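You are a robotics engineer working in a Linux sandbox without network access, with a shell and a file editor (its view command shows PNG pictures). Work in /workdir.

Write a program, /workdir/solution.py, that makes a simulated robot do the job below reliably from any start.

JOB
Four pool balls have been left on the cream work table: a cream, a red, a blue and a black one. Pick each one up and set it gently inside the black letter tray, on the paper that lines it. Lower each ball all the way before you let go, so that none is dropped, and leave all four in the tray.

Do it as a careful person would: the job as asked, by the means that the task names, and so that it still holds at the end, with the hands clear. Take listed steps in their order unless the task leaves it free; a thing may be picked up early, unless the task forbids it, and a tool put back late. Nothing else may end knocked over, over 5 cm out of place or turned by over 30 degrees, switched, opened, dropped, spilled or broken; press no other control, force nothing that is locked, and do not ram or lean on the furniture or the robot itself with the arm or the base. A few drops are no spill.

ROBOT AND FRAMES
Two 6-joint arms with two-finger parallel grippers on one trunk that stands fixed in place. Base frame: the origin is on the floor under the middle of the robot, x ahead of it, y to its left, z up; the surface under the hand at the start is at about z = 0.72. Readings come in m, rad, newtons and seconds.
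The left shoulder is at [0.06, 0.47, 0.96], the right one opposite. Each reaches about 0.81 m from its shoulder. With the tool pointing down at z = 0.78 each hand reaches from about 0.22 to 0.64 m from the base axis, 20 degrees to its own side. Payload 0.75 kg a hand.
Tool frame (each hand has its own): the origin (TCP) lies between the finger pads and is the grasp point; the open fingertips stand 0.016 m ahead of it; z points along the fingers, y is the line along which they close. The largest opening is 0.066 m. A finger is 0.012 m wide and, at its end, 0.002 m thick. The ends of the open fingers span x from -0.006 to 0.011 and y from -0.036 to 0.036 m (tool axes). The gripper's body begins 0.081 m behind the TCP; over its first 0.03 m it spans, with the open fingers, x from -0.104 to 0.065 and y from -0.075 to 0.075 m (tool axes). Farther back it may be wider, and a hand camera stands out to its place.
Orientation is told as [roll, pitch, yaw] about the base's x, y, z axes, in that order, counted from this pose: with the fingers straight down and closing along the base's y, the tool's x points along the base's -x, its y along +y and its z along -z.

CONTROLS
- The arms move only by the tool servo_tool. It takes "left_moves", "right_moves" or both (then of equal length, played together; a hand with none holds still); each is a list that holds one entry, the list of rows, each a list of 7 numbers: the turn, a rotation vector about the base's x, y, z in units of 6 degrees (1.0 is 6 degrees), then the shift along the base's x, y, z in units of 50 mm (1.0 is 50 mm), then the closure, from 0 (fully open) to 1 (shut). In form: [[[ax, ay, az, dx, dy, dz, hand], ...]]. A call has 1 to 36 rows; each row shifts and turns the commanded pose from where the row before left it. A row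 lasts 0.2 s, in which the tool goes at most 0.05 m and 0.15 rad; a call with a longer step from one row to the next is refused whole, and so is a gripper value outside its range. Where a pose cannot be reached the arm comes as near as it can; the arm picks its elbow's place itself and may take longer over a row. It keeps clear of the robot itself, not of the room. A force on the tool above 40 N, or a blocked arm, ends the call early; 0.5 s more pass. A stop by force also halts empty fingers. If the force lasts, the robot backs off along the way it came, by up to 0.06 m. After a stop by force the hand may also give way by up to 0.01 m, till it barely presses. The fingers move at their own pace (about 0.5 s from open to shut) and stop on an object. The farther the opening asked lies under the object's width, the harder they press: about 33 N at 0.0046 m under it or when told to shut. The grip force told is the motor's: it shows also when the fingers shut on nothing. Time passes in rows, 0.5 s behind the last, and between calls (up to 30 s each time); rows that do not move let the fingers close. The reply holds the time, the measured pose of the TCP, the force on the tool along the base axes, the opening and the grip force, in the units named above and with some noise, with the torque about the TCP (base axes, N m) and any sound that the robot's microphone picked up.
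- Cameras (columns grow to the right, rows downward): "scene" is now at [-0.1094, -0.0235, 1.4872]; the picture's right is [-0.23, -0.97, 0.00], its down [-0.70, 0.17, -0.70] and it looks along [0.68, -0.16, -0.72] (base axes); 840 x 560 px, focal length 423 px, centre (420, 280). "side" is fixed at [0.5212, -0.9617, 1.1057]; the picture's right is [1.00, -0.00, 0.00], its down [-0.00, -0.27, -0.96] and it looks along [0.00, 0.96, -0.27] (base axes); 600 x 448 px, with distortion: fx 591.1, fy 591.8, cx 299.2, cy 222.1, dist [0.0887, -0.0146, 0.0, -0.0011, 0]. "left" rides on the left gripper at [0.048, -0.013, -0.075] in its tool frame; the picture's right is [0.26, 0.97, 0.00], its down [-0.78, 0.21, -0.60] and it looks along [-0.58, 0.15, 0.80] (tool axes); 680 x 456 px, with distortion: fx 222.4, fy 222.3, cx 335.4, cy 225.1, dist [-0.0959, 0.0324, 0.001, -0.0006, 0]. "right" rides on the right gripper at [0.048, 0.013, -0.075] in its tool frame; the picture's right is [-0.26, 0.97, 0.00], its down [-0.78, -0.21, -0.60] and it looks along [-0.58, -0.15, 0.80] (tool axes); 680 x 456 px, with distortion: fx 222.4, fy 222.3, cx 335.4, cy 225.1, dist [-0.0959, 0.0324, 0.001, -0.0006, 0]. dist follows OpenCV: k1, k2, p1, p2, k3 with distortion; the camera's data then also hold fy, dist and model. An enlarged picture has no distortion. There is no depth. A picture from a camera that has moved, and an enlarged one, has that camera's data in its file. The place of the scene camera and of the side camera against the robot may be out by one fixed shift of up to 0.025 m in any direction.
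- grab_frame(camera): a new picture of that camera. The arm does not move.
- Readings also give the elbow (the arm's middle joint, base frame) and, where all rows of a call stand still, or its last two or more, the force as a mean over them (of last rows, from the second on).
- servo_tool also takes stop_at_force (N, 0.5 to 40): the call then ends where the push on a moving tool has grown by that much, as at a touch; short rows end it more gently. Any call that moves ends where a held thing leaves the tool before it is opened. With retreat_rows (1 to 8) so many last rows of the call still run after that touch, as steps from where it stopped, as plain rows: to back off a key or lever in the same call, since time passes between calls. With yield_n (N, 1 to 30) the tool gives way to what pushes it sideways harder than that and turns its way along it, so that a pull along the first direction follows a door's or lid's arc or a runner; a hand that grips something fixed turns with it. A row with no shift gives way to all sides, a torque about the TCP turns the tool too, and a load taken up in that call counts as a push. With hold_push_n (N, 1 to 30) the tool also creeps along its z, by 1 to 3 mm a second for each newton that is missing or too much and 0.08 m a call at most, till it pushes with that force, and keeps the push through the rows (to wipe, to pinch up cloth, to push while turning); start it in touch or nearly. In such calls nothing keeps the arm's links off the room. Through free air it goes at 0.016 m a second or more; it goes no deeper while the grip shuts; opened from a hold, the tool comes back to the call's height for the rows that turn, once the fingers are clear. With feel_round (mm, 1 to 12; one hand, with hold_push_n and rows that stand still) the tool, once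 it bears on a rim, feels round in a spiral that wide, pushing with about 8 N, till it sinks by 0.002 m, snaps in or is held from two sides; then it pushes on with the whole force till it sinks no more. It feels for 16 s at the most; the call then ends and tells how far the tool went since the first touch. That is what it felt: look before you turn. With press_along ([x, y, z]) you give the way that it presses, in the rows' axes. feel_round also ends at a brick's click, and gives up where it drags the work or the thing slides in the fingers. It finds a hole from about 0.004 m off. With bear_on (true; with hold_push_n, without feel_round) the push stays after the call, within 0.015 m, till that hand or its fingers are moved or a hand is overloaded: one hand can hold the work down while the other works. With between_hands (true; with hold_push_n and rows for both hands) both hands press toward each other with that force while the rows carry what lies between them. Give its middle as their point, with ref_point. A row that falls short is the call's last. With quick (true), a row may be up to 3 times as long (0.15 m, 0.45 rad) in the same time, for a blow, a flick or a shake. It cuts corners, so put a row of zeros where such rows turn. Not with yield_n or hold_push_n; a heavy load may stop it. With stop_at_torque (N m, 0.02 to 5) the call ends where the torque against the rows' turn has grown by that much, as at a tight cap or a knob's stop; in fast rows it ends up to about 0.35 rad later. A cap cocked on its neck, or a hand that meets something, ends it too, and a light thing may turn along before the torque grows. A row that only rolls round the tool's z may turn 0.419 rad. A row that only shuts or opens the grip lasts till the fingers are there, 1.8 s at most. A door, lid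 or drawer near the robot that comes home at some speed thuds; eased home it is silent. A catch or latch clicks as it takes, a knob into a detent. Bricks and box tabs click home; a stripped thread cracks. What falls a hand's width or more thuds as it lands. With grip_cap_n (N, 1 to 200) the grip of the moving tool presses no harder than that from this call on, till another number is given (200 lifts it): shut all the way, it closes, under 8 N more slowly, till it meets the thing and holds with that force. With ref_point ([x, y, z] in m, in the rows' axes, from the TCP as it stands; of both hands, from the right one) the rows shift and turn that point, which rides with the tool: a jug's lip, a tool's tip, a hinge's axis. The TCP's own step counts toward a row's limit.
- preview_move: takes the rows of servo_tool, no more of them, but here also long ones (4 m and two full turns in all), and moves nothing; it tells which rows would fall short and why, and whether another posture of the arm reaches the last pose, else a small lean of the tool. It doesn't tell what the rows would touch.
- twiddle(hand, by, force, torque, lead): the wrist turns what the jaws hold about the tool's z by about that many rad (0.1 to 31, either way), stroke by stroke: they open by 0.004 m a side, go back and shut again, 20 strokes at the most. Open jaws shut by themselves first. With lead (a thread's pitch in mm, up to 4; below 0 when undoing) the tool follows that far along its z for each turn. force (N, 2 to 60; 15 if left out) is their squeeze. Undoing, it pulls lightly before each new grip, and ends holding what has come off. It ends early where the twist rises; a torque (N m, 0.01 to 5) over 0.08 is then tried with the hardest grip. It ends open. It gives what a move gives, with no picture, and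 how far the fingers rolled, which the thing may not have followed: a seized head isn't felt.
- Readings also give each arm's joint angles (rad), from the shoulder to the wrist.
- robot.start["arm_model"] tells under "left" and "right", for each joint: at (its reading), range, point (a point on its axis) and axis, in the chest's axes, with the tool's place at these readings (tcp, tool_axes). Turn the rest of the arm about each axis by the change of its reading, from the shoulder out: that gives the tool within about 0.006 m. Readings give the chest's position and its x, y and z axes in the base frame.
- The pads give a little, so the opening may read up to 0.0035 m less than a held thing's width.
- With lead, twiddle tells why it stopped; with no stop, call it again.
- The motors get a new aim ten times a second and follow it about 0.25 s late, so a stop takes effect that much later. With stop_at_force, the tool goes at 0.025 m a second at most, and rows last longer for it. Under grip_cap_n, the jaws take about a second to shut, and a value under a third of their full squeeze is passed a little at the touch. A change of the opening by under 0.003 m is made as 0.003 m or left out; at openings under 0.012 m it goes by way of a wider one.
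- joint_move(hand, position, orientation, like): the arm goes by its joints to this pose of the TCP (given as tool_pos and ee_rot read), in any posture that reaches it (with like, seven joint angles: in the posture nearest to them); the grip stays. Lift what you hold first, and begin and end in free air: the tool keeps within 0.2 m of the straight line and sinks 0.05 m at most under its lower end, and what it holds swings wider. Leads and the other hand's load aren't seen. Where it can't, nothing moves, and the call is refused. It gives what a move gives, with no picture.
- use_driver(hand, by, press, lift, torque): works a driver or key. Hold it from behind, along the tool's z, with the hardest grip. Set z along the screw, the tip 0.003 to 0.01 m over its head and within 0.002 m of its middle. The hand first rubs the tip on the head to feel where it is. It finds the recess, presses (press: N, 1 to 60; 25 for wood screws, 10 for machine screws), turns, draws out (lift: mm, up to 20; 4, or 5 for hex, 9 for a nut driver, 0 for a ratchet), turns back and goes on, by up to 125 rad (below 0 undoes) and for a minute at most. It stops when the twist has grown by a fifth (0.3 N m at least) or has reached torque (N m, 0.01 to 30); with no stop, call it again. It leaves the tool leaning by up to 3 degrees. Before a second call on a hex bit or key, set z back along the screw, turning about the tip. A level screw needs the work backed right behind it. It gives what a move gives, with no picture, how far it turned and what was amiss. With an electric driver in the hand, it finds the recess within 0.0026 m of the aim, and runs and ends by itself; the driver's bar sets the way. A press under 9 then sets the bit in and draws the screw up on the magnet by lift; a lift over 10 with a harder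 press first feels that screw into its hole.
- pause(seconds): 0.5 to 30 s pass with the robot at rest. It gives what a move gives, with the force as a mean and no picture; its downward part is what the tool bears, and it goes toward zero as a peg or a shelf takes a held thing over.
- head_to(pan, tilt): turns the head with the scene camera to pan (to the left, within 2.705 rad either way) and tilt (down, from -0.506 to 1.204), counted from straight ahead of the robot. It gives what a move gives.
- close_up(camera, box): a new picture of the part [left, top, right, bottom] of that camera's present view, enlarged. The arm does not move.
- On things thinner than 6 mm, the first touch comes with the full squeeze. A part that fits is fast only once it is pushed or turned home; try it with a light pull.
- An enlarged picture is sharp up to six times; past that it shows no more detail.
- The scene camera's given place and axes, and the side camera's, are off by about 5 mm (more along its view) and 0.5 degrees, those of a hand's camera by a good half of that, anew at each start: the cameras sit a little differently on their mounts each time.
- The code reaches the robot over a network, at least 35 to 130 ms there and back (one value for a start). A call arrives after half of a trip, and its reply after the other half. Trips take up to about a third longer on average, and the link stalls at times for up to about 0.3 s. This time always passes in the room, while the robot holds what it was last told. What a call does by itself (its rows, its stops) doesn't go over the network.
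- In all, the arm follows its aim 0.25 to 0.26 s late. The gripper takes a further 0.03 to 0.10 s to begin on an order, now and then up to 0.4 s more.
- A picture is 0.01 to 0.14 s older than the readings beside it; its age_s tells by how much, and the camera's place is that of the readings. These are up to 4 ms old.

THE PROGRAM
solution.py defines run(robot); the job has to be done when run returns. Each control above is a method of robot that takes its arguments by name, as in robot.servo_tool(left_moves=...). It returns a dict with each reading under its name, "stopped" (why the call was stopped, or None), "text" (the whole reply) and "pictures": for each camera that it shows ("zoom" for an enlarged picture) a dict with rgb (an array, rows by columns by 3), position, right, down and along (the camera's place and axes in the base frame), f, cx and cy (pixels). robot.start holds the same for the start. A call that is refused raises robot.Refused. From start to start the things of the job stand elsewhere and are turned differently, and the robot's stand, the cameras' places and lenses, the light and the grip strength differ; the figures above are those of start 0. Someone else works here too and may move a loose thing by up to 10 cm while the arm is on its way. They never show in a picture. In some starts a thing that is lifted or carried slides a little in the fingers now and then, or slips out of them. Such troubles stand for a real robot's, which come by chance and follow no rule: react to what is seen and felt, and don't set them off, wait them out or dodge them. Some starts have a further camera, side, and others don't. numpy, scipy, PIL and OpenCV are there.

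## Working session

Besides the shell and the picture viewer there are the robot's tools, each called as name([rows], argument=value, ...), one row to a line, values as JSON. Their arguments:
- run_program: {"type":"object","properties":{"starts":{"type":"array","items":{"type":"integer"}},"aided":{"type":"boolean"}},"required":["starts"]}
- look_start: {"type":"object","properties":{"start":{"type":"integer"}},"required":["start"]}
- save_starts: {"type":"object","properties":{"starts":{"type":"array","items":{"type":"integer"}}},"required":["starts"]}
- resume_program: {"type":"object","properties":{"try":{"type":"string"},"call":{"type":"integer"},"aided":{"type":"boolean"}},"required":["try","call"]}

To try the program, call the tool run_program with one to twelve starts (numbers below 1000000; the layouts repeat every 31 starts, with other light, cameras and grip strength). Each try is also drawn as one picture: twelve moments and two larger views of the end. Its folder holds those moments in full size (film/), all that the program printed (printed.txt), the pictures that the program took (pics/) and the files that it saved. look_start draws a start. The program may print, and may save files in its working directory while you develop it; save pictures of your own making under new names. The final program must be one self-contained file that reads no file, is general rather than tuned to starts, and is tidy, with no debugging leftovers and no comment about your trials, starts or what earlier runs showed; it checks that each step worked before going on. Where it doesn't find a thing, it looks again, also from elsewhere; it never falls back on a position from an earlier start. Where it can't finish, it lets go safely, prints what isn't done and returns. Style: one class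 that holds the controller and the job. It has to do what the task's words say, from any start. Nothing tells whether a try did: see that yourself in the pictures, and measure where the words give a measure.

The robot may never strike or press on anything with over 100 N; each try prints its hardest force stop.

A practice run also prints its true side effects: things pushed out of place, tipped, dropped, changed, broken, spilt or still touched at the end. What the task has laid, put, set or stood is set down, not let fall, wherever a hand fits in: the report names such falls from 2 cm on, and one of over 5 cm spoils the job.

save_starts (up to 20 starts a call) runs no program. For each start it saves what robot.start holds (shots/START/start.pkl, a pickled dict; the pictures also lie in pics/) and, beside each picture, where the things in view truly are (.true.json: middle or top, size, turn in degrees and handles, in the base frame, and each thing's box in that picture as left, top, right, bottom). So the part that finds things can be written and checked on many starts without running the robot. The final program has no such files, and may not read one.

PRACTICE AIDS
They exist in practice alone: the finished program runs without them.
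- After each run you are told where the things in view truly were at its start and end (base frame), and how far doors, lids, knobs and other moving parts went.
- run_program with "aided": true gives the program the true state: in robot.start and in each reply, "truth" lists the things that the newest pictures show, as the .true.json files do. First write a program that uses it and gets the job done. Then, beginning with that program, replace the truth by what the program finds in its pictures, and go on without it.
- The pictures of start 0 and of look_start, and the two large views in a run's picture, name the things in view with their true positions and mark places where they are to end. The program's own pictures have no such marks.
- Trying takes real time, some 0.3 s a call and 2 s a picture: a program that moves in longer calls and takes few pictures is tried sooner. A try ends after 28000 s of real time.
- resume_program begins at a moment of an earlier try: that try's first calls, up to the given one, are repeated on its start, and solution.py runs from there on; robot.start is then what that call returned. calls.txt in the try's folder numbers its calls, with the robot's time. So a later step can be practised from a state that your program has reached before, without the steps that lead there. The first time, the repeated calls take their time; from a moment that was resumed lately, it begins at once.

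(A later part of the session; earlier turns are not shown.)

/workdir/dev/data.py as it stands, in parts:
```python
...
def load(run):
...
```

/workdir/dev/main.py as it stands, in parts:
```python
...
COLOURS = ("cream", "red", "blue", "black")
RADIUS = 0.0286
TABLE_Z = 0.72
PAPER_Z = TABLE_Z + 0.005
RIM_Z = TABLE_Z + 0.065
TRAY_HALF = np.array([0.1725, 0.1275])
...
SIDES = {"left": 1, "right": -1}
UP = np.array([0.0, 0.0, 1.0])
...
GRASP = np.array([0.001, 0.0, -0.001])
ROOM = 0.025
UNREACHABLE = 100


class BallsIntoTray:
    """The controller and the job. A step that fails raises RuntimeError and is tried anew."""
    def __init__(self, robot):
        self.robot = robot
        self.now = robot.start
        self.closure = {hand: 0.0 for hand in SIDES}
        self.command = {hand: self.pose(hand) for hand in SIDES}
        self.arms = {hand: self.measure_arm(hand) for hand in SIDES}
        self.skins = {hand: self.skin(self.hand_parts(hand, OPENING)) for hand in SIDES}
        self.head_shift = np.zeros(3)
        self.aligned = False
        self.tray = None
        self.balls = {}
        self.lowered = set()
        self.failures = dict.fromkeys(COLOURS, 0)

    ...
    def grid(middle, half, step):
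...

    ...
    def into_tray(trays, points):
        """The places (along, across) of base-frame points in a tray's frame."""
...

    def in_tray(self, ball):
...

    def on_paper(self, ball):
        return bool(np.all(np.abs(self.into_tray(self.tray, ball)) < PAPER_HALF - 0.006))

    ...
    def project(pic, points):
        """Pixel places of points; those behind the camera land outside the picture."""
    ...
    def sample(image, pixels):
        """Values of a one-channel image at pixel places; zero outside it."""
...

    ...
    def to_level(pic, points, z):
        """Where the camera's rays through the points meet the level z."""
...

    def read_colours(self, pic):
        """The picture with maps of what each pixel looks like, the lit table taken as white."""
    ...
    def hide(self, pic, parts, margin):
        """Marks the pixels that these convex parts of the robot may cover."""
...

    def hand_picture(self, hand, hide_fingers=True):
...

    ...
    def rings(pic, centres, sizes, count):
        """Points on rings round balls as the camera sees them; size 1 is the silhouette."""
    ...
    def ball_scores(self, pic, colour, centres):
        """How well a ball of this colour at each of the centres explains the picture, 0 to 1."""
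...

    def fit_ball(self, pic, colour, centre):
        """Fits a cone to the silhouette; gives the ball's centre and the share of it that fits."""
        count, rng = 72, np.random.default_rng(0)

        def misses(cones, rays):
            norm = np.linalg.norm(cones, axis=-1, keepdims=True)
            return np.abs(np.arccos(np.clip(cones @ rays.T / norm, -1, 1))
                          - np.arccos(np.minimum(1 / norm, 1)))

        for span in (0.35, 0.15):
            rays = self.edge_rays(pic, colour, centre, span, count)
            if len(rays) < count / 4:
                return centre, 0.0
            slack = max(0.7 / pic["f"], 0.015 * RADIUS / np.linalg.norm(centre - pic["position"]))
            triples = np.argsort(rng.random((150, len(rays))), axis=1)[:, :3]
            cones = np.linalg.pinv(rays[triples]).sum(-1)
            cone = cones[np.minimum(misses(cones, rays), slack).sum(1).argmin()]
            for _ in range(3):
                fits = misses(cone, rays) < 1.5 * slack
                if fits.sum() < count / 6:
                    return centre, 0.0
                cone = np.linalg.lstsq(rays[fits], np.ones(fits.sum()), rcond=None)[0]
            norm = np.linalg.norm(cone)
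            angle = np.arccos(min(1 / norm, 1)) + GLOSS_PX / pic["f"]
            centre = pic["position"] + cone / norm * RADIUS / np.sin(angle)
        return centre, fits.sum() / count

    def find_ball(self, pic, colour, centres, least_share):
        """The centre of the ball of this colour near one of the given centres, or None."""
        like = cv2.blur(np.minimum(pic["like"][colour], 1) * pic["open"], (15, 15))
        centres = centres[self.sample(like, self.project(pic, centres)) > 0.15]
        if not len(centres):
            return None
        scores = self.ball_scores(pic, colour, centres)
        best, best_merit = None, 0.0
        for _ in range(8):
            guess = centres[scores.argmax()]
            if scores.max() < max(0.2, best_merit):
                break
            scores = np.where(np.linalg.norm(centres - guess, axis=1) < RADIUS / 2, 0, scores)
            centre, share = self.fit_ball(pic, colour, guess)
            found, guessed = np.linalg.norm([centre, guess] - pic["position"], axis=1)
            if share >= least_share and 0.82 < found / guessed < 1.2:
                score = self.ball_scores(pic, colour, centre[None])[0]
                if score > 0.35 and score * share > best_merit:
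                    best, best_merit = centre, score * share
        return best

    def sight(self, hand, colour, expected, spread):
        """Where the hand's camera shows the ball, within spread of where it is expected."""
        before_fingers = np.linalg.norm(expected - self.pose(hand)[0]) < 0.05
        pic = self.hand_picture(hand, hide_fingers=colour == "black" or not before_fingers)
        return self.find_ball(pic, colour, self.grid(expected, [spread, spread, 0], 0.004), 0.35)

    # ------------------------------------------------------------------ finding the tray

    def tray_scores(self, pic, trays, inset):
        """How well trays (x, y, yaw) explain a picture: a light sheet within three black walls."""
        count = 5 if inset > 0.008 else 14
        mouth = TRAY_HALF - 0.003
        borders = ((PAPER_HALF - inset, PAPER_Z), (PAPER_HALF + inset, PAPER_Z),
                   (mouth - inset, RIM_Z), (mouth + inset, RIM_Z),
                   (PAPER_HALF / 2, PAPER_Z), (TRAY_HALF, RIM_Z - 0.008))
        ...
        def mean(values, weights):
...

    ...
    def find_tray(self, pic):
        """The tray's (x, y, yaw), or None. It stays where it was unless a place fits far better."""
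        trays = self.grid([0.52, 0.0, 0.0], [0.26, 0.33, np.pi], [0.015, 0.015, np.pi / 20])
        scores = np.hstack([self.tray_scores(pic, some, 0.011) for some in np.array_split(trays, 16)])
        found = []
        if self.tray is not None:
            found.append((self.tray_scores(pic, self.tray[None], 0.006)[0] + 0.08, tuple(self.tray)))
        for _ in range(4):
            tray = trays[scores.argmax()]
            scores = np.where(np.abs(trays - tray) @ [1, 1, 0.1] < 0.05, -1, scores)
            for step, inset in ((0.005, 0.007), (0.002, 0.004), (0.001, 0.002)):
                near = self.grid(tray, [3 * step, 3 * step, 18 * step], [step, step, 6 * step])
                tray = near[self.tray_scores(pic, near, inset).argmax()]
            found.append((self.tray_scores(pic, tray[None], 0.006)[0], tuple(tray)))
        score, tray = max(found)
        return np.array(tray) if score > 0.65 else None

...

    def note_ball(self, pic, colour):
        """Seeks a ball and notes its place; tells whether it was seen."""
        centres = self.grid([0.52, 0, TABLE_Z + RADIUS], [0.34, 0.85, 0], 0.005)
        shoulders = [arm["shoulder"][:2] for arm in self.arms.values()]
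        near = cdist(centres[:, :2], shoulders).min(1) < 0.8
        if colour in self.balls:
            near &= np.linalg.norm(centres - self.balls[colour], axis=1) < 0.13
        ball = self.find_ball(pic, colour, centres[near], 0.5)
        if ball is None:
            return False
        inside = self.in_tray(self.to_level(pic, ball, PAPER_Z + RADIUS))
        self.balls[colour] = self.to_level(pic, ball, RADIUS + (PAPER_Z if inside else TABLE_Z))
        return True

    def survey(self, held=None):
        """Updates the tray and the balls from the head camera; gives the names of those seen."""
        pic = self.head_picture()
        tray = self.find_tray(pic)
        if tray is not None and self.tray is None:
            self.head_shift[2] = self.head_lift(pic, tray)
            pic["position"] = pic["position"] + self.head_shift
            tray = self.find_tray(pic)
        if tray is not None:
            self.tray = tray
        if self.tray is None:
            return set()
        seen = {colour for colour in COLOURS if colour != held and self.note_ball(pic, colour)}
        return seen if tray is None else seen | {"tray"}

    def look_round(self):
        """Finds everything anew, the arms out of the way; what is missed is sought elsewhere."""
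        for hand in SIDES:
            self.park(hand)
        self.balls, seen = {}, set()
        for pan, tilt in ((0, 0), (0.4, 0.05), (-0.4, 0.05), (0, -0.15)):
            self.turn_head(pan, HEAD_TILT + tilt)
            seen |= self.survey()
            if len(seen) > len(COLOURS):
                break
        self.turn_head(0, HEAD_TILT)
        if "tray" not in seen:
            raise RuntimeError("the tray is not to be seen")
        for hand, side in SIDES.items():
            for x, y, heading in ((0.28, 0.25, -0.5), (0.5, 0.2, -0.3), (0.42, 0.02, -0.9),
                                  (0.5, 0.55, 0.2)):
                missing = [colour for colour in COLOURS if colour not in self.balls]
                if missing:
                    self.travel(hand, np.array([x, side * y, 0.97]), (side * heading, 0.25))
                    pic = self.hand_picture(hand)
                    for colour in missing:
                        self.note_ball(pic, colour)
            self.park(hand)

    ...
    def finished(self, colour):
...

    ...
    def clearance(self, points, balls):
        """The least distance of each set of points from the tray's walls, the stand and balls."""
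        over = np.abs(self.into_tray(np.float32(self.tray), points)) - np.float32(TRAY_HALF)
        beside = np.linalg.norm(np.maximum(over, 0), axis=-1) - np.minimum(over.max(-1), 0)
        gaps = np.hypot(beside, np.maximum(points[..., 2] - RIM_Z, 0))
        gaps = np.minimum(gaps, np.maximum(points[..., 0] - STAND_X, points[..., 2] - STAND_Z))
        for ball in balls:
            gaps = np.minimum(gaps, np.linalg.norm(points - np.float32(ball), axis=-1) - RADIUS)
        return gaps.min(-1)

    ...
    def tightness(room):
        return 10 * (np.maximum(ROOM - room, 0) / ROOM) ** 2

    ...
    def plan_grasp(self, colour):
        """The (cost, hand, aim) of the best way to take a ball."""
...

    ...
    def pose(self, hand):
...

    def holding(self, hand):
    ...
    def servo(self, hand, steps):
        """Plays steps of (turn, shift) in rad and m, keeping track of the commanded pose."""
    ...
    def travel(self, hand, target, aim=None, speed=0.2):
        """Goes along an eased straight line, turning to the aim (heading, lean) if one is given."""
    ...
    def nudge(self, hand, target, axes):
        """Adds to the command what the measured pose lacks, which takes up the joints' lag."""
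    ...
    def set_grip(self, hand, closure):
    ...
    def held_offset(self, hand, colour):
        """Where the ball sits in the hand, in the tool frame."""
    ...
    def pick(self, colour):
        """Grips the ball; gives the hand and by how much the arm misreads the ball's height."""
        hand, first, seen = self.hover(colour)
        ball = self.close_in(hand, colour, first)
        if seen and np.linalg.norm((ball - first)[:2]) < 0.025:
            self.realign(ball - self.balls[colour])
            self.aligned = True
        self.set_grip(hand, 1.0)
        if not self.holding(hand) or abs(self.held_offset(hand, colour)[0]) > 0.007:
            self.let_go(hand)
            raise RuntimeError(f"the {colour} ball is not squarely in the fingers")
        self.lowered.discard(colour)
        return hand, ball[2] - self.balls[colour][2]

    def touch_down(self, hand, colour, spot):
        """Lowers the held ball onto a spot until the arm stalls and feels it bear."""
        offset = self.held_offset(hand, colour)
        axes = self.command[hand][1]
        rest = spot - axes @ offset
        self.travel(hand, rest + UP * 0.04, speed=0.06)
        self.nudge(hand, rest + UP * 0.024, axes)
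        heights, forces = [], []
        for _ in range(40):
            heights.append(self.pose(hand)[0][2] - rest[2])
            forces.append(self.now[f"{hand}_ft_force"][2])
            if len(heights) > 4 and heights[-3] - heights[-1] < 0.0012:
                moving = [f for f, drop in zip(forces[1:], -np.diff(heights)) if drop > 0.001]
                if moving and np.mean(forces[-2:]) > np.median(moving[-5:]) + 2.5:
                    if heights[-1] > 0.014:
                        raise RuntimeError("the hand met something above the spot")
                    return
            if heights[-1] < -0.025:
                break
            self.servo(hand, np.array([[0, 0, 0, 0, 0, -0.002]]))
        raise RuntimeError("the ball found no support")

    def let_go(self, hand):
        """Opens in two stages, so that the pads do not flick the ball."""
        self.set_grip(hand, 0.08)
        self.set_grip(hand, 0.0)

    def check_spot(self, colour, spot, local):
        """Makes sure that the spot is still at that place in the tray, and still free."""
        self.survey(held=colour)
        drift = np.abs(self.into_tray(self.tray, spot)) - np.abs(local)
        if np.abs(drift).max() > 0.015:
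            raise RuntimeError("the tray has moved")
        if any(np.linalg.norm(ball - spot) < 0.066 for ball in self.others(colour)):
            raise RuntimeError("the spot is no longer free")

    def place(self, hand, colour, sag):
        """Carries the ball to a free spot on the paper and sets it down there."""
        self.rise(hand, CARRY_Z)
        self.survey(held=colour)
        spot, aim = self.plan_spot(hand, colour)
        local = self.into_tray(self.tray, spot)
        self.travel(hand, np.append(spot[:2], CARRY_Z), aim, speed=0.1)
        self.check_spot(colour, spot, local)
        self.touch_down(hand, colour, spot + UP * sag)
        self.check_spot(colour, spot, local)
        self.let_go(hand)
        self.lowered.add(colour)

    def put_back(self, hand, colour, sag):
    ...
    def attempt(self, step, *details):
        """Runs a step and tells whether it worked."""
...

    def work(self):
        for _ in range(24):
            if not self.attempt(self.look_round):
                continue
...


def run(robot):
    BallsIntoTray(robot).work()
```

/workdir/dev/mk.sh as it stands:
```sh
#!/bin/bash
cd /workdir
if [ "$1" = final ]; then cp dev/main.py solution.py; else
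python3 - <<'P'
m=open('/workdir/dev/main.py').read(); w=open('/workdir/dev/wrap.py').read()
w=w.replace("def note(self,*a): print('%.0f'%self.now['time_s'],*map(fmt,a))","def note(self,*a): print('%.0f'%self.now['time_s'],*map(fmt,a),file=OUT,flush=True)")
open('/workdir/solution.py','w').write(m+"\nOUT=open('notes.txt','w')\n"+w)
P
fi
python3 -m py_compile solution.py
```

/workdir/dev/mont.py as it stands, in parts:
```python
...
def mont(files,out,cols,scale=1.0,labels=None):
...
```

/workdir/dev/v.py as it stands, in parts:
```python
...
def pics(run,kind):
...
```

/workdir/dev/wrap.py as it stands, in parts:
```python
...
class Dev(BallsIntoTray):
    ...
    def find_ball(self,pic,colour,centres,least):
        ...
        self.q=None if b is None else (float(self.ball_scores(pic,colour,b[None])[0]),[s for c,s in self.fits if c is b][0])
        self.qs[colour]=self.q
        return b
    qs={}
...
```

View /tmp/m.png

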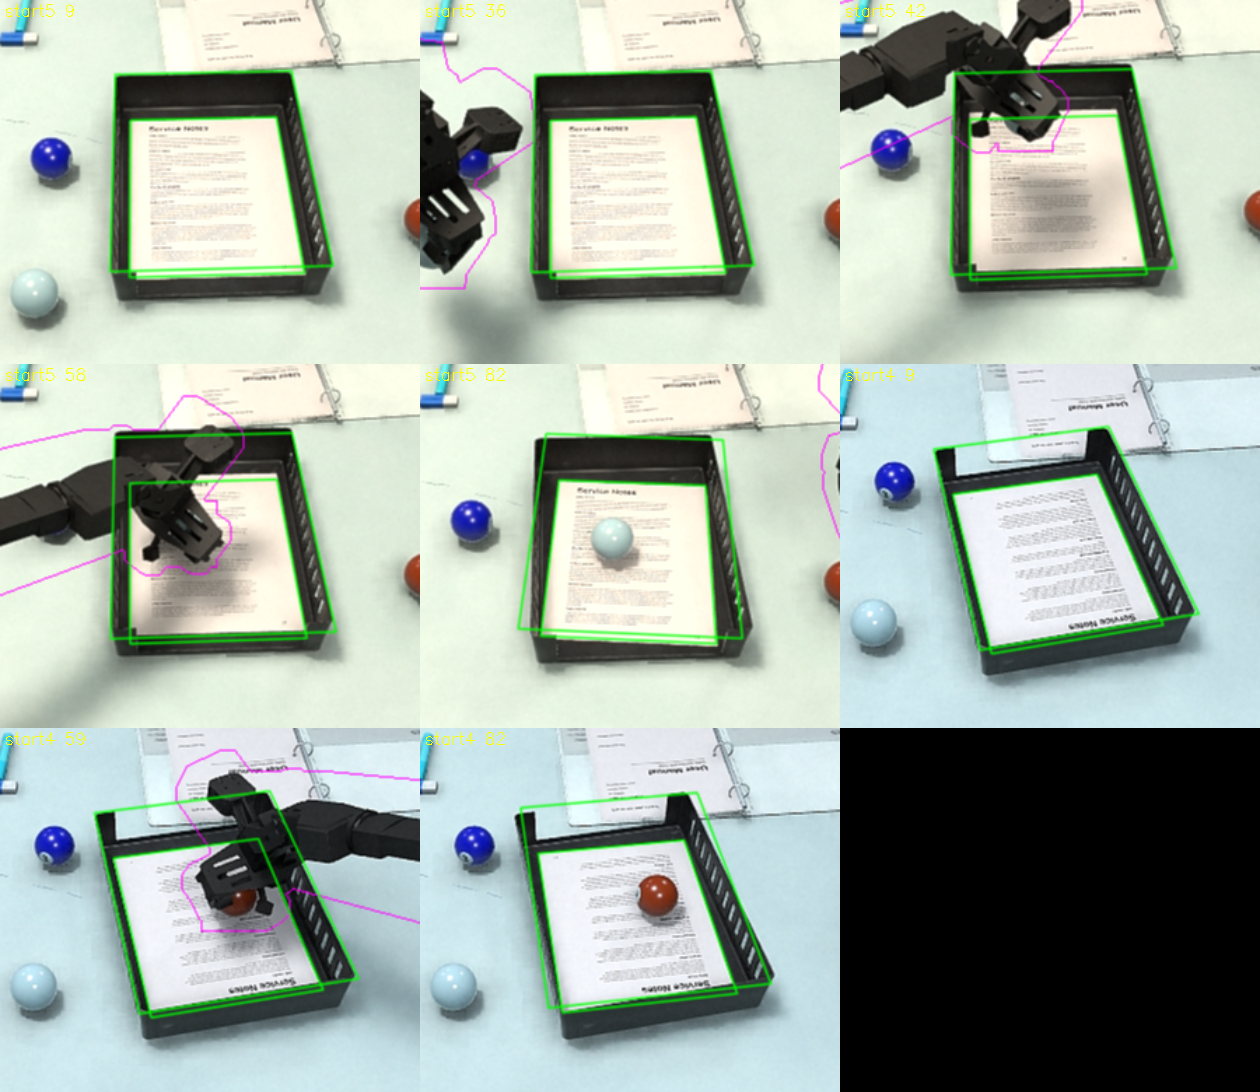

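```bash
cd /workdir; cat > dev/dist.py <<'E'
import pickle,numpy as np,sys,glob
for d in sorted(x for a in sys.argv[1:] for x in glob.glob('/workdir/runs/%s_start*'%a)):
    try: L=pickle.load(open(d+'/log.pkl','rb'))
    except Exception: continue
    s=d.split('/')[-1]; last={}; held={}; p0=None; tray=None
    for e in L:
        if e['kind']=='survey':
            if p0 is None: p0=e['pic']['position']
            sh=(e['pic']['position']-p0)*[1,1,0]
            if e['held']: last.pop(e['held'],None)
            if e['tray'] is not None:
                t=e['tray']-sh
                if tray is not None and np.linalg.norm((t-tray)[:2])>0.012: s+=' | %.0fs tray moved %.0f'%(e['t'],1000*np.linalg.norm((t-tray)[:2]))
                tray=t
            for c in e['seen']-{'tray'}:
                b=e['balls'][c]-sh
                if c in last and np.linalg.norm(b-last[c])>0.008: s+=' | %.0fs %s moved %.0f'%(e['t'],c,1000*np.linalg.norm(b-last[c]))
                last[c]=b
        elif e['width']<0.06:
            if e['ball'] is None: s+=' | %.0fs held %s NONE'%(e['t'],e['colour']); continue
            o=(e['ball']-e['pose'][0])@e['pose'][1]; c=e['colour']
            if c in held and np.linalg.norm(o-held[c])>0.0025: s+=' | %.0fs %s slid %s'%(e['t'],c,np.round(1000*(o-held[c]),1))
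            held[c]=o
        else: held.pop(e['colour'],None)
    print(s)
E
python3 dev/dist.py 006
```

```text
006_start0
006_start14 | 212s held black NONE
006_start15 | 40s black slid [  0.3   1.7 -12.8] | 99s blue slid [-1.8  0.7  3.9] | 162s cream slid [ 0.6  0.1 -6.4] | 226s red slid [ 0.6  0.5 -2.5]
006_start17
006_start18 | 44s tray moved 14 | 82s tray moved 14 | 116s tray moved 15 | 153s tray moved 15 | 206s tray moved 13 | 229s tray moved 14 | 266s tray moved 14 | 282s tray moved 15
006_start2 | 161s red slid [ 0.3 -0.3  5.1]
006_start3 | 42s cream slid [ 1.   0.8 -6. ] | 128s blue slid [ 1.  -0.2 -5.8] | 206s black slid [ 2.1 -0.4 -5.7]
006_start4
006_start5 | 43s tray moved 15 | 200s tray moved 21 | 214s tray moved 18 | 230s tray moved 19 | 244s tray moved 18 | 261s tray moved 19 | 275s tray moved 18 | 291s tray moved 20 | 311s black slid [ 0.6  0.4 -6.3] | 346s tray moved 16 | 425s tray moved 18 | 479s tray moved 15 | 482s black slid [ 2.9 -0.2 -6.1] | 516s tray moved 15
006_start6 | 111s black slid [ 1.7 -0.2 -5.1]
006_start7 | 277s tray moved 48 | 292s tray moved 42 | 310s tray moved 17
006_start8 | 181s held black NONE | 246s black moved 122 | 261s black moved 119 | 282s black moved 225
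```

```bash
cd /workdir; grep -E "PICK|SPOT|grip|survey" runs/006_start8/notes.txt | tail -14 | cut -c1-210; cat > dev/h.py <<'E'
import sys,numpy as np,cv2
sys.path.insert(0,'/workdir/dev')
from v import pics,M,mont
def draw(e):
    p=e['pic']; im=np.clip(p['rgb'][...,::-1]*1.5,0,255).astype(np.uint8).copy(); C=M.BallsIntoTray
    cs,_=cv2.findContours((p['mask']<.5).astype(np.uint8),cv2.RETR_LIST,cv2.CHAIN_APPROX_NONE); cv2.drawContours(im,cs,-1,(255,0,255),1)
    if e['ball'] is not None:
        for q in C.project(p,C.rings(p,e['ball'],[1],40))[:,0]: cv2.circle(im,tuple(map(int,q+.5)),1,(0,255,0),-1)
    return im[40:360,160:560]
if __name__=='__main__':
    ims=[];lab=[]
    for a in sys.argv[1:]:
        run,ts=a.split(':'); E=list(pics(run,'sight'))
        for t in ts.split(','):
            e=min(E,key=lambda e:abs(e['t']-float(t))); ims.append(draw(e)); lab.append(run[4:]+' %.0f '%e['t']+('' if e['ball'] is None else str(np.round((e['ball']-e['pose'][0])@e['pose'][1]*1000))))
    mont(ims,'/tmp/m.png',4,0.85,lab)
E
grep -A1 " grip" runs/006_start15/notes.txt | cut -c1-60; grep -A1 " grip" runs/006_start3/notes.txt | cut -c1-60;  grep -A1 " grip" runs/006_start8/notes.txt | cut -c1-60; python3 dev/h.py 006_start15:24,40,84,99 006_start3:24,42 006_start8:165,181 006_start14:212 006_start6:93,111
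```

```text
165   grip 54.6 22.0
177 survey [527.0 -12.0 91.7] 0.91  [cream [568.4 48.7] 0.84 0.88] [red [461.0 79.4] 0.95 1.00] [blue [439.5 -254.5] 0.69 0.83]
177 SPOT black [573.8 -70.6 753.6] [37.9 30.0] room 29.3
181 survey [526.0 -12.0 91.4] 0.91  [cream [567.9 48.7] 0.79 0.86] [red [461.3 79.6] 0.96 1.00] [blue [439.2 -254.3] 0.69 0.86]
197 survey [526.0 -12.0 91.0] 0.89  [cream [568.4 49.0] 0.79 0.88] [red [461.1 79.5] 0.94 1.00] [blue [439.0 -254.3] 0.65 0.85]
217 survey [527.0 -12.0 91.7] 0.86  [cream [568.5 49.6] 0.81 0.86] [red [461.6 79.6] 0.95 1.00] [blue [439.3 -254.2] 0.68 0.86] [black [571.6 -75.6] 0.88 0.97]
217 PICK blue right [69.6 2.5] 0.84
221 survey [527.0 -12.0 91.7] 0.86  [cream [568.6 49.6] 0.80 0.86] [red [461.3 79.5] 0.94 1.00] [blue [439.3 -254.3] 0.68 0.86] [black [571.5 -75.6] 0.87 1.00]
230   grip 53.6 21.9
242 survey [527.0 -11.0 91.4] 0.87  [cream [568.9 50.0] 0.82 0.86] [red [461.7 79.9] 0.95 1.00] [black [571.9 -75.2] 0.87 0.96]
242 SPOT blue [469.2 -102.4 753.6] [1.94 2.5] room 25.1
246 survey [527.0 -11.0 91.4] 0.89  [cream [569.0 50.1] 0.79 0.86] [red [461.7 80.0] 0.95 1.00] [black [646.1 21.4] 0.55 0.56]
261 survey [527.0 -12.0 91.4] 0.86  [cream [568.7 50.1] 0.79 0.85] [red [462.1 80.2] 0.95 1.00] [black [641.1 139.9] 0.64 0.57]
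282 survey [527.0 -11.0 91.4] 0.85  [cream [569.0 50.2] 0.81 0.85] [red [461.8 80.1] 0.95 1.00] [blue [472.5 -104.7] 0.95 1.00] [black [572.3 -74.4] 0.89 0.99]
23   grip 54.0 32.9
23   sight black [1.86 -0.12 -0.80] at [479.3 -420.4 748.1] 
--
85   grip 54.0 33.2
85   sight blue [1.55 1.01 -2.1] at [377.5 -239.7 750.9] [0.
--
147   grip 56.0 33.2
147   sight cream [0.62 -2.6 1.34] at [440.7 136.9 749.9] [0
--
208   grip 55.5 32.0
208   sight red [1.63 -2.6 -1.44] at [676.6 146.4 754.0] [0.
23   grip 53.0 32.9
23   sight cream [3.0 -0.20 -3.6] at [526.3 210.1 748.4] [0.
--
110   grip 53.3 32.5
110   sight blue [0.65 3.4 -2.4] at [593.2 -287.1 747.2] [0.
--
183   grip 53.6 32.9
183   sight black [-0.11 3.8 -1.90] at [714.0 -330.8 744.1] 
--
260   grip 53.9 33.3
260   sight red [2.2 -0.23 -1.91] at [703.2 174.9 750.0] [0.
26   grip 54.2 21.7
26   sight cream [1.25 -5.3 -3.1] at [373.1 335.8 750.1] [0.
--
98   grip 53.6 22.1
98   sight red [-0.66 -5.0 -3.8] at [475.0 303.1 749.6] [0.7
--
165   grip 54.6 22.0
165   sight black [0.07 -1.21 -0.82] at [578.5 -270.2 748.0]
--
230   grip 53.6 21.9
230   sight blue [-0.52 -1.19 -3.6] at [439.8 -253.3 748.3] 
```

View /tmp/m.png

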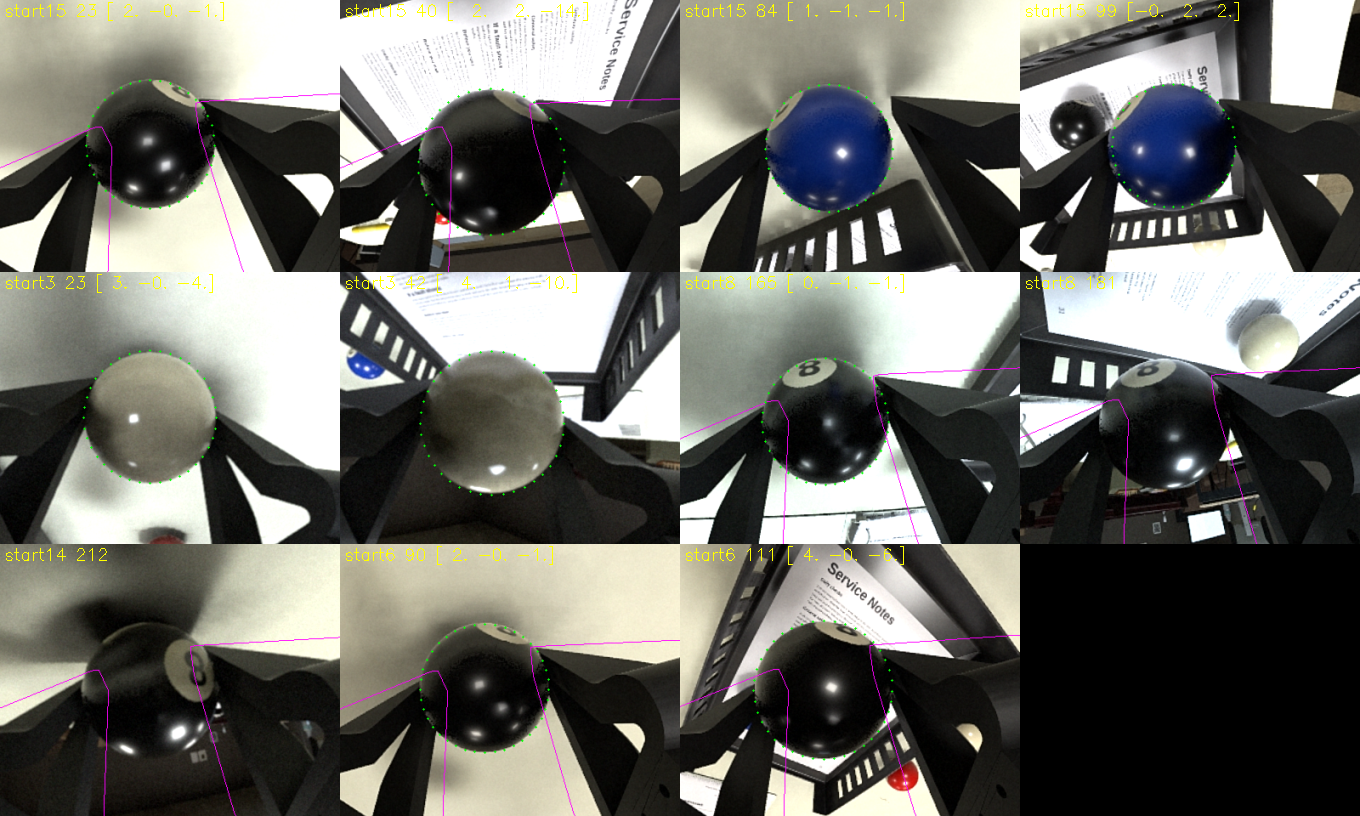

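```bash
cd /workdir; python3 - <<'E'
s=open('dev/main.py').read()
def rep(a,b):
    global s
    assert s.count(a)==1,(s.count(a),a)
    s=s.replace(a,b)
rep("0.006)[0] + 0.08, tuple(self.tray)))","0.006)[0] + 0.12, tuple(self.tray)))")
rep('''        near = cdist(centres[:, :2], shoulders).min(1) < 0.8
        if colour in self.balls:
            near &= np.linalg.norm(centres - self.balls[colour], axis=1) < 0.13
        ball = self.find_ball(pic, colour, centres[near], 0.5)
''','''        centres = centres[cdist(centres[:, :2], shoulders).min(1) < 0.8]
        if colour in self.balls:
            # Only a clean silhouette shows that a ball has moved; it may just be hidden.
            gaps = np.linalg.norm(centres - self.balls[colour], axis=1)
            ball = self.find_ball(pic, colour, centres[gaps < 0.02], 0.5)
            if ball is None:
                ball = self.find_ball(pic, colour, centres[gaps < 0.13], 0.75)
        else:
            ball = self.find_ball(pic, colour, centres, 0.5)
''')
i=s.index('    def touch_down('); j=s.index('    def check_spot(')
s=s[:i]+'''    def touch_down(self, hand, colour, spot):
        """Lowers the held ball till the arm stalls; gives by how much it is short of the spot."""
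        axes = self.command[hand][1]
        rest = spot - axes @ self.held_offset(hand, colour)
        self.travel(hand, rest + UP * 0.045, speed=0.06)
        self.nudge(hand, rest + UP * 0.028, axes)
        heights, forces = [], []
        for _ in range(50):
            heights.append(self.pose(hand)[0][2] - rest[2])
            forces.append(self.now[f"{hand}_ft_force"][2])
            stalled = np.sum(np.array(heights) < heights[-1] + 0.0012)
            moving = [f for f, drop in zip(forces[1:], -np.diff(heights)) if drop > 0.001]
            felt = len(moving) > 1 and np.mean(forces[-2:]) > np.median(moving[-5:]) + 2.5
            if stalled >= (3 if felt else 9):
                return heights[-1]
            if heights[-1] < -0.025:
                break
            self.servo(hand, np.array([[0, 0, 0, 0, 0, -0.002]]))
        raise RuntimeError("the ball found no support")

    def let_go(self, hand):
        """Eases the arm's push, then opens in two stages, so that the pads do not flick the ball."""
        self.servo(hand, np.array([[0, 0, 0, 0, 0, 0.004]]))
        self.set_grip(hand, 0.08)
        self.set_grip(hand, 0.0)

'''+s[j:]
rep('''        self.touch_down(hand, colour, spot + UP * sag)
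        self.check_spot(colour, spot, local)
''','''        if self.touch_down(hand, colour, spot + UP * sag) > 0.018:
            raise RuntimeError("the hand met something above the paper")
        self.check_spot(colour, spot, local)
''')
i=s.index('    def work(self):'); j=s.index('def run(robot)')
s=s[:i]+'''    def next_ball(self):
        """The unfinished ball that is easiest to take, or None."""
        choices = []
        for colour, ball in self.balls.items():
            if not self.finished(colour) and self.failures[colour] < 5:
                cost = self.plan_grasp(colour)[0]
                if cost < (CRAMPED if self.in_tray(ball) else UNREACHABLE):
                    choices.append((cost + 3 * self.failures[colour], colour))
        return min(choices)[1] if choices else None

    def work(self):
        for _ in range(24):
            if not any(self.attempt(self.look_round) for _ in range(4)):
                break
            colour = self.next_ball()
            if colour is None or any(self.holding(hand) for hand in SIDES):
                break
            self.failures[colour] += not self.attempt(self.move_ball, colour)
        left = [colour for colour in COLOURS if not self.finished(colour)]
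        print(f"Not set down on the paper: {', '.join(left)}." if left
              else "All four balls lie on the paper.")


'''+s[j:]
rep("UNREACHABLE = 100\n","CRAMPED, UNREACHABLE = 10, 100\n")
rep("        return 10 * (np.maximum(ROOM - room, 0) / ROOM) ** 2","        return CRAMPED * (np.maximum(ROOM - room, 0) / ROOM) ** 2")
open('dev/main.py','w').write(s)
w=open('dev/wrap.py').read()
w=w.replace("        self.qs[colour]=self.q\n","        if b is not None: self.qs[colour]=self.q\n")
open('dev/wrap.py','w').write(w)
E
cat > dev/fptest.py <<'E'
import sys,pickle,numpy as np,glob,time
sys.path.insert(0,'/workdir/dev')
import main as M
from v import pics
from multiprocessing import Pool
class R: pass
def one(run):
    r=R(); r.start=pickle.load(open('/workdir/shots/0/start.pkl','rb')); j=M.BallsIntoTray(r)
    E=list(pics(run,'survey')); out=[]
    for e in (E[0],E[-1]):
        p=j.read_colours(e['pic']); j.tray=e['tray']
        for c in M.COLOURS:
            if c not in e['balls']: continue
            p['open']=np.float32(p['mask']); j.hide(p,[e['balls'][c]+j.grid([0,0,0],[.03]*3,.06)],2); j.balls={}
            if j.note_ball(p,c):
                b=j.balls[c]; _,sh=j.fit_ball(p,c,b); out.append('%.0fs %s %s %.2f %.2f'%(e['t'],c,np.round(b[:2]*1000),j.ball_scores(p,c,b[None])[0],sh))
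    return run+' '+' | '.join(out)
if __name__=='__main__':
    with Pool(2) as P:
        for l in P.map(one,sorted(d.split('/')[-1] for a in sys.argv[1:] for d in glob.glob('/workdir/runs/%s_start*'%a))): print(l)
E
dev/mk.sh; OMP_NUM_THREADS=1 python3 dev/fptest.py 006
```

```text
006_start0 9s cream [790. 662.] 0.53 0.79 | 9s black [ 735. -119.] 0.65 0.53 | 290s cream [790. 661.] 0.53 0.69 | 290s black [ 760. -116.] 0.57 0.74
006_start14 7s cream [790. 770.] 0.50 0.65 | 7s black [675.  72.] 0.48 0.58 | 268s cream [ 248. -324.] 0.55 0.00
006_start15 9s cream [810. 675.] 0.52 0.68 | 260s cream [823. 685.] 0.55 0.72 | 260s black [ 694. -186.] 0.35 0.54
006_start17 9s cream [817. 749.] 0.61 0.69 | 9s black [592. 173.] 0.44 0.60 | 277s black [597. 168.] 0.44 0.51
006_start18 9s cream [806. 687.] 0.56 0.62 | 9s black [700. 113.] 0.57 0.58 | 304s cream [811. 715.] 0.59 0.64 | 304s black [693. 128.] 0.58 0.57
006_start2 8s cream [693. 728.] 0.48 0.60 | 257s cream [703. 738.] 0.49 0.60
006_start3 9s cream [ 258. -376.] 0.74 0.50 | 318s cream [ 243. -584.] 0.55 0.18
006_start4 8s cream [808. 690.] 0.59 0.64 | 8s black [836. 650.] 0.56 0.61 | 299s cream [792. 688.] 0.57 0.60 | 299s black [ 722. -152.] 0.41 0.60
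006_start5 9s cream [649. 725.] 0.44 0.71 | 9s black [ 720. -160.] 0.53 0.60 | 516s cream [822. 697.] 0.52 0.67 | 516s black [707.  63.] 0.61 0.60
006_start6 9s cream [813. 706.] 0.59 0.69 | 9s black [851. 664.] 0.50 0.58 | 282s cream [794. 692.] 0.58 0.51 | 282s black [837. 654.] 0.51 0.60
006_start7 9s cream [814. 699.] 0.51 0.58 | 333s cream [802. 691.] 0.45 0.74 | 333s black [608. 153.] 0.47 0.00
006_start8 8s cream [800. 730.] 0.57 0.60 | 8s black [ 661. -152.] 0.53 0.72 | 282s cream [798. 721.] 0.58 0.67 | 282s black [640. 140.] 0.55 0.56
```

```bash
cd /workdir; python3 - <<'E'
s=open('dev/main.py').read()
def rep(a,b):
    global s
    assert s.count(a)==1,(s.count(a),a)
    s=s.replace(a,b)
i=s.index('    def find_ball('); j=s.index('    # ------------------------------------------------------------------ finding the tray')
s=s[:i]+'''    def find_ball(self, pic, colour, centres):
        """The centre and the merit of the best ball near one of the centres, or (None, 0)."""
        like = cv2.blur(np.minimum(pic["like"][colour], 1) * pic["open"], (15, 15))
        centres = centres[self.sample(like, self.project(pic, centres)) > 0.15]
        best, best_merit = None, 0.0
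        if not len(centres):
            return best, best_merit
        scores = self.ball_scores(pic, colour, centres)
        for _ in range(8):
            guess = centres[scores.argmax()]
            if scores.max() < max(0.2, best_merit):
                break
            scores = np.where(np.linalg.norm(centres - guess, axis=1) < RADIUS / 2, 0, scores)
            centre, share = self.fit_ball(pic, colour, guess)
            found, guessed = np.linalg.norm([centre, guess] - pic["position"], axis=1)
            if share > 0.35 and 0.82 < found / guessed < 1.2:
                score = self.ball_scores(pic, colour, centre[None])[0]
                if score > 0.35 and score * share > best_merit:
                    best, best_merit = centre, score * share
        return best, best_merit

    def sight(self, hand, colour, expected, spread):
        """Where the hand's camera shows the ball, within spread of where it is expected."""
        before_fingers = np.linalg.norm(expected - self.pose(hand)[0]) < 0.05
        pic = self.hand_picture(hand, hide_fingers=colour == "black" or not before_fingers)
        ball, merit = self.find_ball(pic, colour, self.grid(expected, [spread, spread, 0], 0.004))
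        if ball is None or (merit < SURE and np.linalg.norm(ball - expected) > 0.04):
            return None
        return ball

'''+s[j:]
i=s.index('    def note_ball('); j=s.index('    def survey(')
s=s[:i]+'''    def note_ball(self, pic, colour):
        """Seeks a ball and notes its place; tells whether it was seen."""
        centres = self.grid([0.52, 0, TABLE_Z + RADIUS], [0.34, 0.85, 0], 0.005)
        shoulders = [arm["shoulder"][:2] for arm in self.arms.values()]
        possible = (cdist(centres[:, :2], shoulders).min(1) < 0.8) & (self.wall_gap(centres) > 0.02)
        ball, merit = self.find_ball(pic, colour, centres[possible])
        if ball is None:
            return False
        inside = self.in_tray(self.to_level(pic, ball, PAPER_Z + RADIUS))
        ball = self.to_level(pic, ball, RADIUS + (PAPER_Z if inside else TABLE_Z))
        if np.linalg.norm(ball - self.balls.get(colour, np.inf)) < 0.02:
            merit = max(merit, self.merits[colour])
        if np.linalg.norm(ball - self.lowered.get(colour, np.inf)) < 0.02:
            merit = SURE
        # A look-alike must not displace a ball that is only hidden.
        if merit < min(self.merits[colour], SURE) or self.wall_gap(ball) < 0.016:
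            return False
        self.balls[colour], self.merits[colour] = ball, merit
        return True

    def doubtful(self):
        return [colour for colour in COLOURS if self.merits[colour] < SURE]

'''+s[j:]
rep('''        self.balls, seen = {}, set()
''','''        self.balls, self.merits, seen = {}, dict.fromkeys(COLOURS, 0.0), set()
''')
rep('''            if len(seen) > len(COLOURS):
''','''            if "tray" in seen and not self.doubtful():
''')
rep('''                missing = [colour for colour in COLOURS if colour not in self.balls]
                if missing:
''','''                if self.doubtful():
''')
rep("for colour in missing:","for colour in self.doubtful():")
rep('''        self.lowered = set()
''','''        self.merits = dict.fromkeys(COLOURS, 0.0)
        self.lowered = {}
''')
rep("        self.lowered.discard(colour)\n","        self.lowered.pop(colour, None)\n")
rep("        self.lowered.add(colour)\n","        self.lowered[colour] = spot\n")
rep('''    def on_paper(self, ball):''','''    def wall_gap(self, points):
        """The level distance of points from the tray's walls, from within or without."""
        over = np.abs(self.into_tray(np.float32(self.tray), points)) - np.float32(TRAY_HALF)
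        return np.linalg.norm(np.maximum(over, 0), axis=-1) - np.minimum(over.max(-1), 0)

    def on_paper(self, ball):''')
rep('''        over = np.abs(self.into_tray(np.float32(self.tray), points)) - np.float32(TRAY_HALF)
        beside = np.linalg.norm(np.maximum(over, 0), axis=-1) - np.minimum(over.max(-1), 0)
        gaps = np.hypot(beside, np.maximum(points[..., 2] - RIM_Z, 0))
''','''        gaps = np.hypot(self.wall_gap(points), np.maximum(points[..., 2] - RIM_Z, 0))
''')
rep("ROOM = 0.025\n","ROOM = 0.025\nSURE = 0.48  # the merit of a find from which on it cannot be a look-alike\n")
open('dev/main.py','w').write(s)
w=open('dev/wrap.py').read()
i=w.index("    def fit_ball("); j=w.index("    qs={}")
w=w[:i]+'''    def find_ball(self,pic,colour,centres):
        b,m=super().find_ball(pic,colour,centres); self.q=m; self.qs[colour]=(m,); return b,m
'''+w[j:]
open('dev/wrap.py','w').write(w)
f=open('dev/fptest.py').read()
f=f.replace("j.balls={}","j.balls={}; j.merits=dict.fromkeys(M.COLOURS,0)").replace("_,sh=j.fit_ball(p,c,b); out.append('%.0fs %s %s %.2f %.2f'%(e['t'],c,np.round(b[:2]*1000),j.ball_scores(p,c,b[None])[0],sh))","out.append('%s %s %.2f'%(c[:3],np.round(b[:2]*1000).astype(int),j.merits[c]))")
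f=f.replace("            p['open']=np.float32(p['mask']); j.hide","            p['open']=np.float32(p['mask']); j.balls={}; j.merits=dict.fromkeys(M.COLOURS,0); j.note_ball(p,c); T.append(j.merits[c]); j.hide").replace("out=[]","out=[]; T=[]").replace("return run+' '","return run+' true min %.2f '%min(T)")
f=f.replace("    return run+","""    H=[];F=[]
    for e in pics(run,'sight'):
        if e['spread']>0.1 and e['ball'] is not None:
            p=j.read_colours(e['pic']); p['open']=np.float32(p['mask']); g=j.grid(e['expected'],[.14,.14,0],.004)
            H.append(j.find_ball(p,e['colour'],g)[1]); j.hide(p,[e['ball']+j.grid([0,0,0],[.03]*3,.06)],2); F.append(j.find_ball(p,e['colour'],g)[1])
    out.append('hover true min %.2f false max %.2f'%(min(H),max(F)))
    return run+""")
open('dev/fptest.py','w').write(f)
E
dev/mk.sh; OMP_NUM_THREADS=1 python3 dev/fptest.py 006
```

```text
006_start0 true min 0.61 cre [790 662] 0.30 | bla [837 665] 0.28 | cre [790 661] 0.34 | hover true min 0.85 false max 0.00
006_start14 true min 0.55 cre [790 770] 0.30 | bla [ 263 -391] 0.22 | cre [ 248 -324] 0.33 | hover true min 0.56 false max 0.00
006_start15 true min 0.59 cre [810 675] 0.30 | cre [823 685] 0.34 | hover true min 0.67 false max 0.00
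006_start17 true min 0.57 cre [817 749] 0.35 | cre [859 554] 0.23 | hover true min 0.61 false max 0.00
006_start18 true min 0.64 cre [806 687] 0.32 | cre [811 715] 0.31 | hover true min 0.83 false max 0.00
006_start2 true min 0.58 cre [693 728] 0.33 | bla [815 669] 0.40 | cre [703 738] 0.32 | bla [824 677] 0.41 | hover true min 0.87 false max 0.00
006_start3 true min 0.54 cre [ 258 -376] 0.48 | bla [ 259 -419] 0.22 | cre [ 243 -584] 0.35 | bla [ 250 -427] 0.23 | hover true min 0.59 false max 0.31
006_start4 true min 0.63 cre [808 690] 0.34 | bla [836 650] 0.33 | cre [792 688] 0.34 | bla [852 665] 0.40 | hover true min 0.58 false max 0.00
006_start5 true min 0.56 cre [649 725] 0.30 | cre [822 697] 0.34 | hover true min 0.84 false max 0.18
006_start6 true min 0.62 cre [813 706] 0.40 | bla [851 664] 0.39 | cre [794 692] 0.34 | bla [837 654] 0.39 | hover true min 0.69 false max 0.00
006_start7 true min 0.54 cre [814 699] 0.34 | cre [802 691] 0.38 | hover true min 0.83 false max 0.00
006_start8 true min 0.58 cre [800 730] 0.33 | bla [834 682] 0.30 | cre [798 721] 0.40 | hover true min 0.79 false max 0.00
```

```bash
cd /workdir; sed -i 's/^SURE = 0.48/SURE = 0.5/' dev/main.py; dev/mk.sh
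```

```text
(no output)
```

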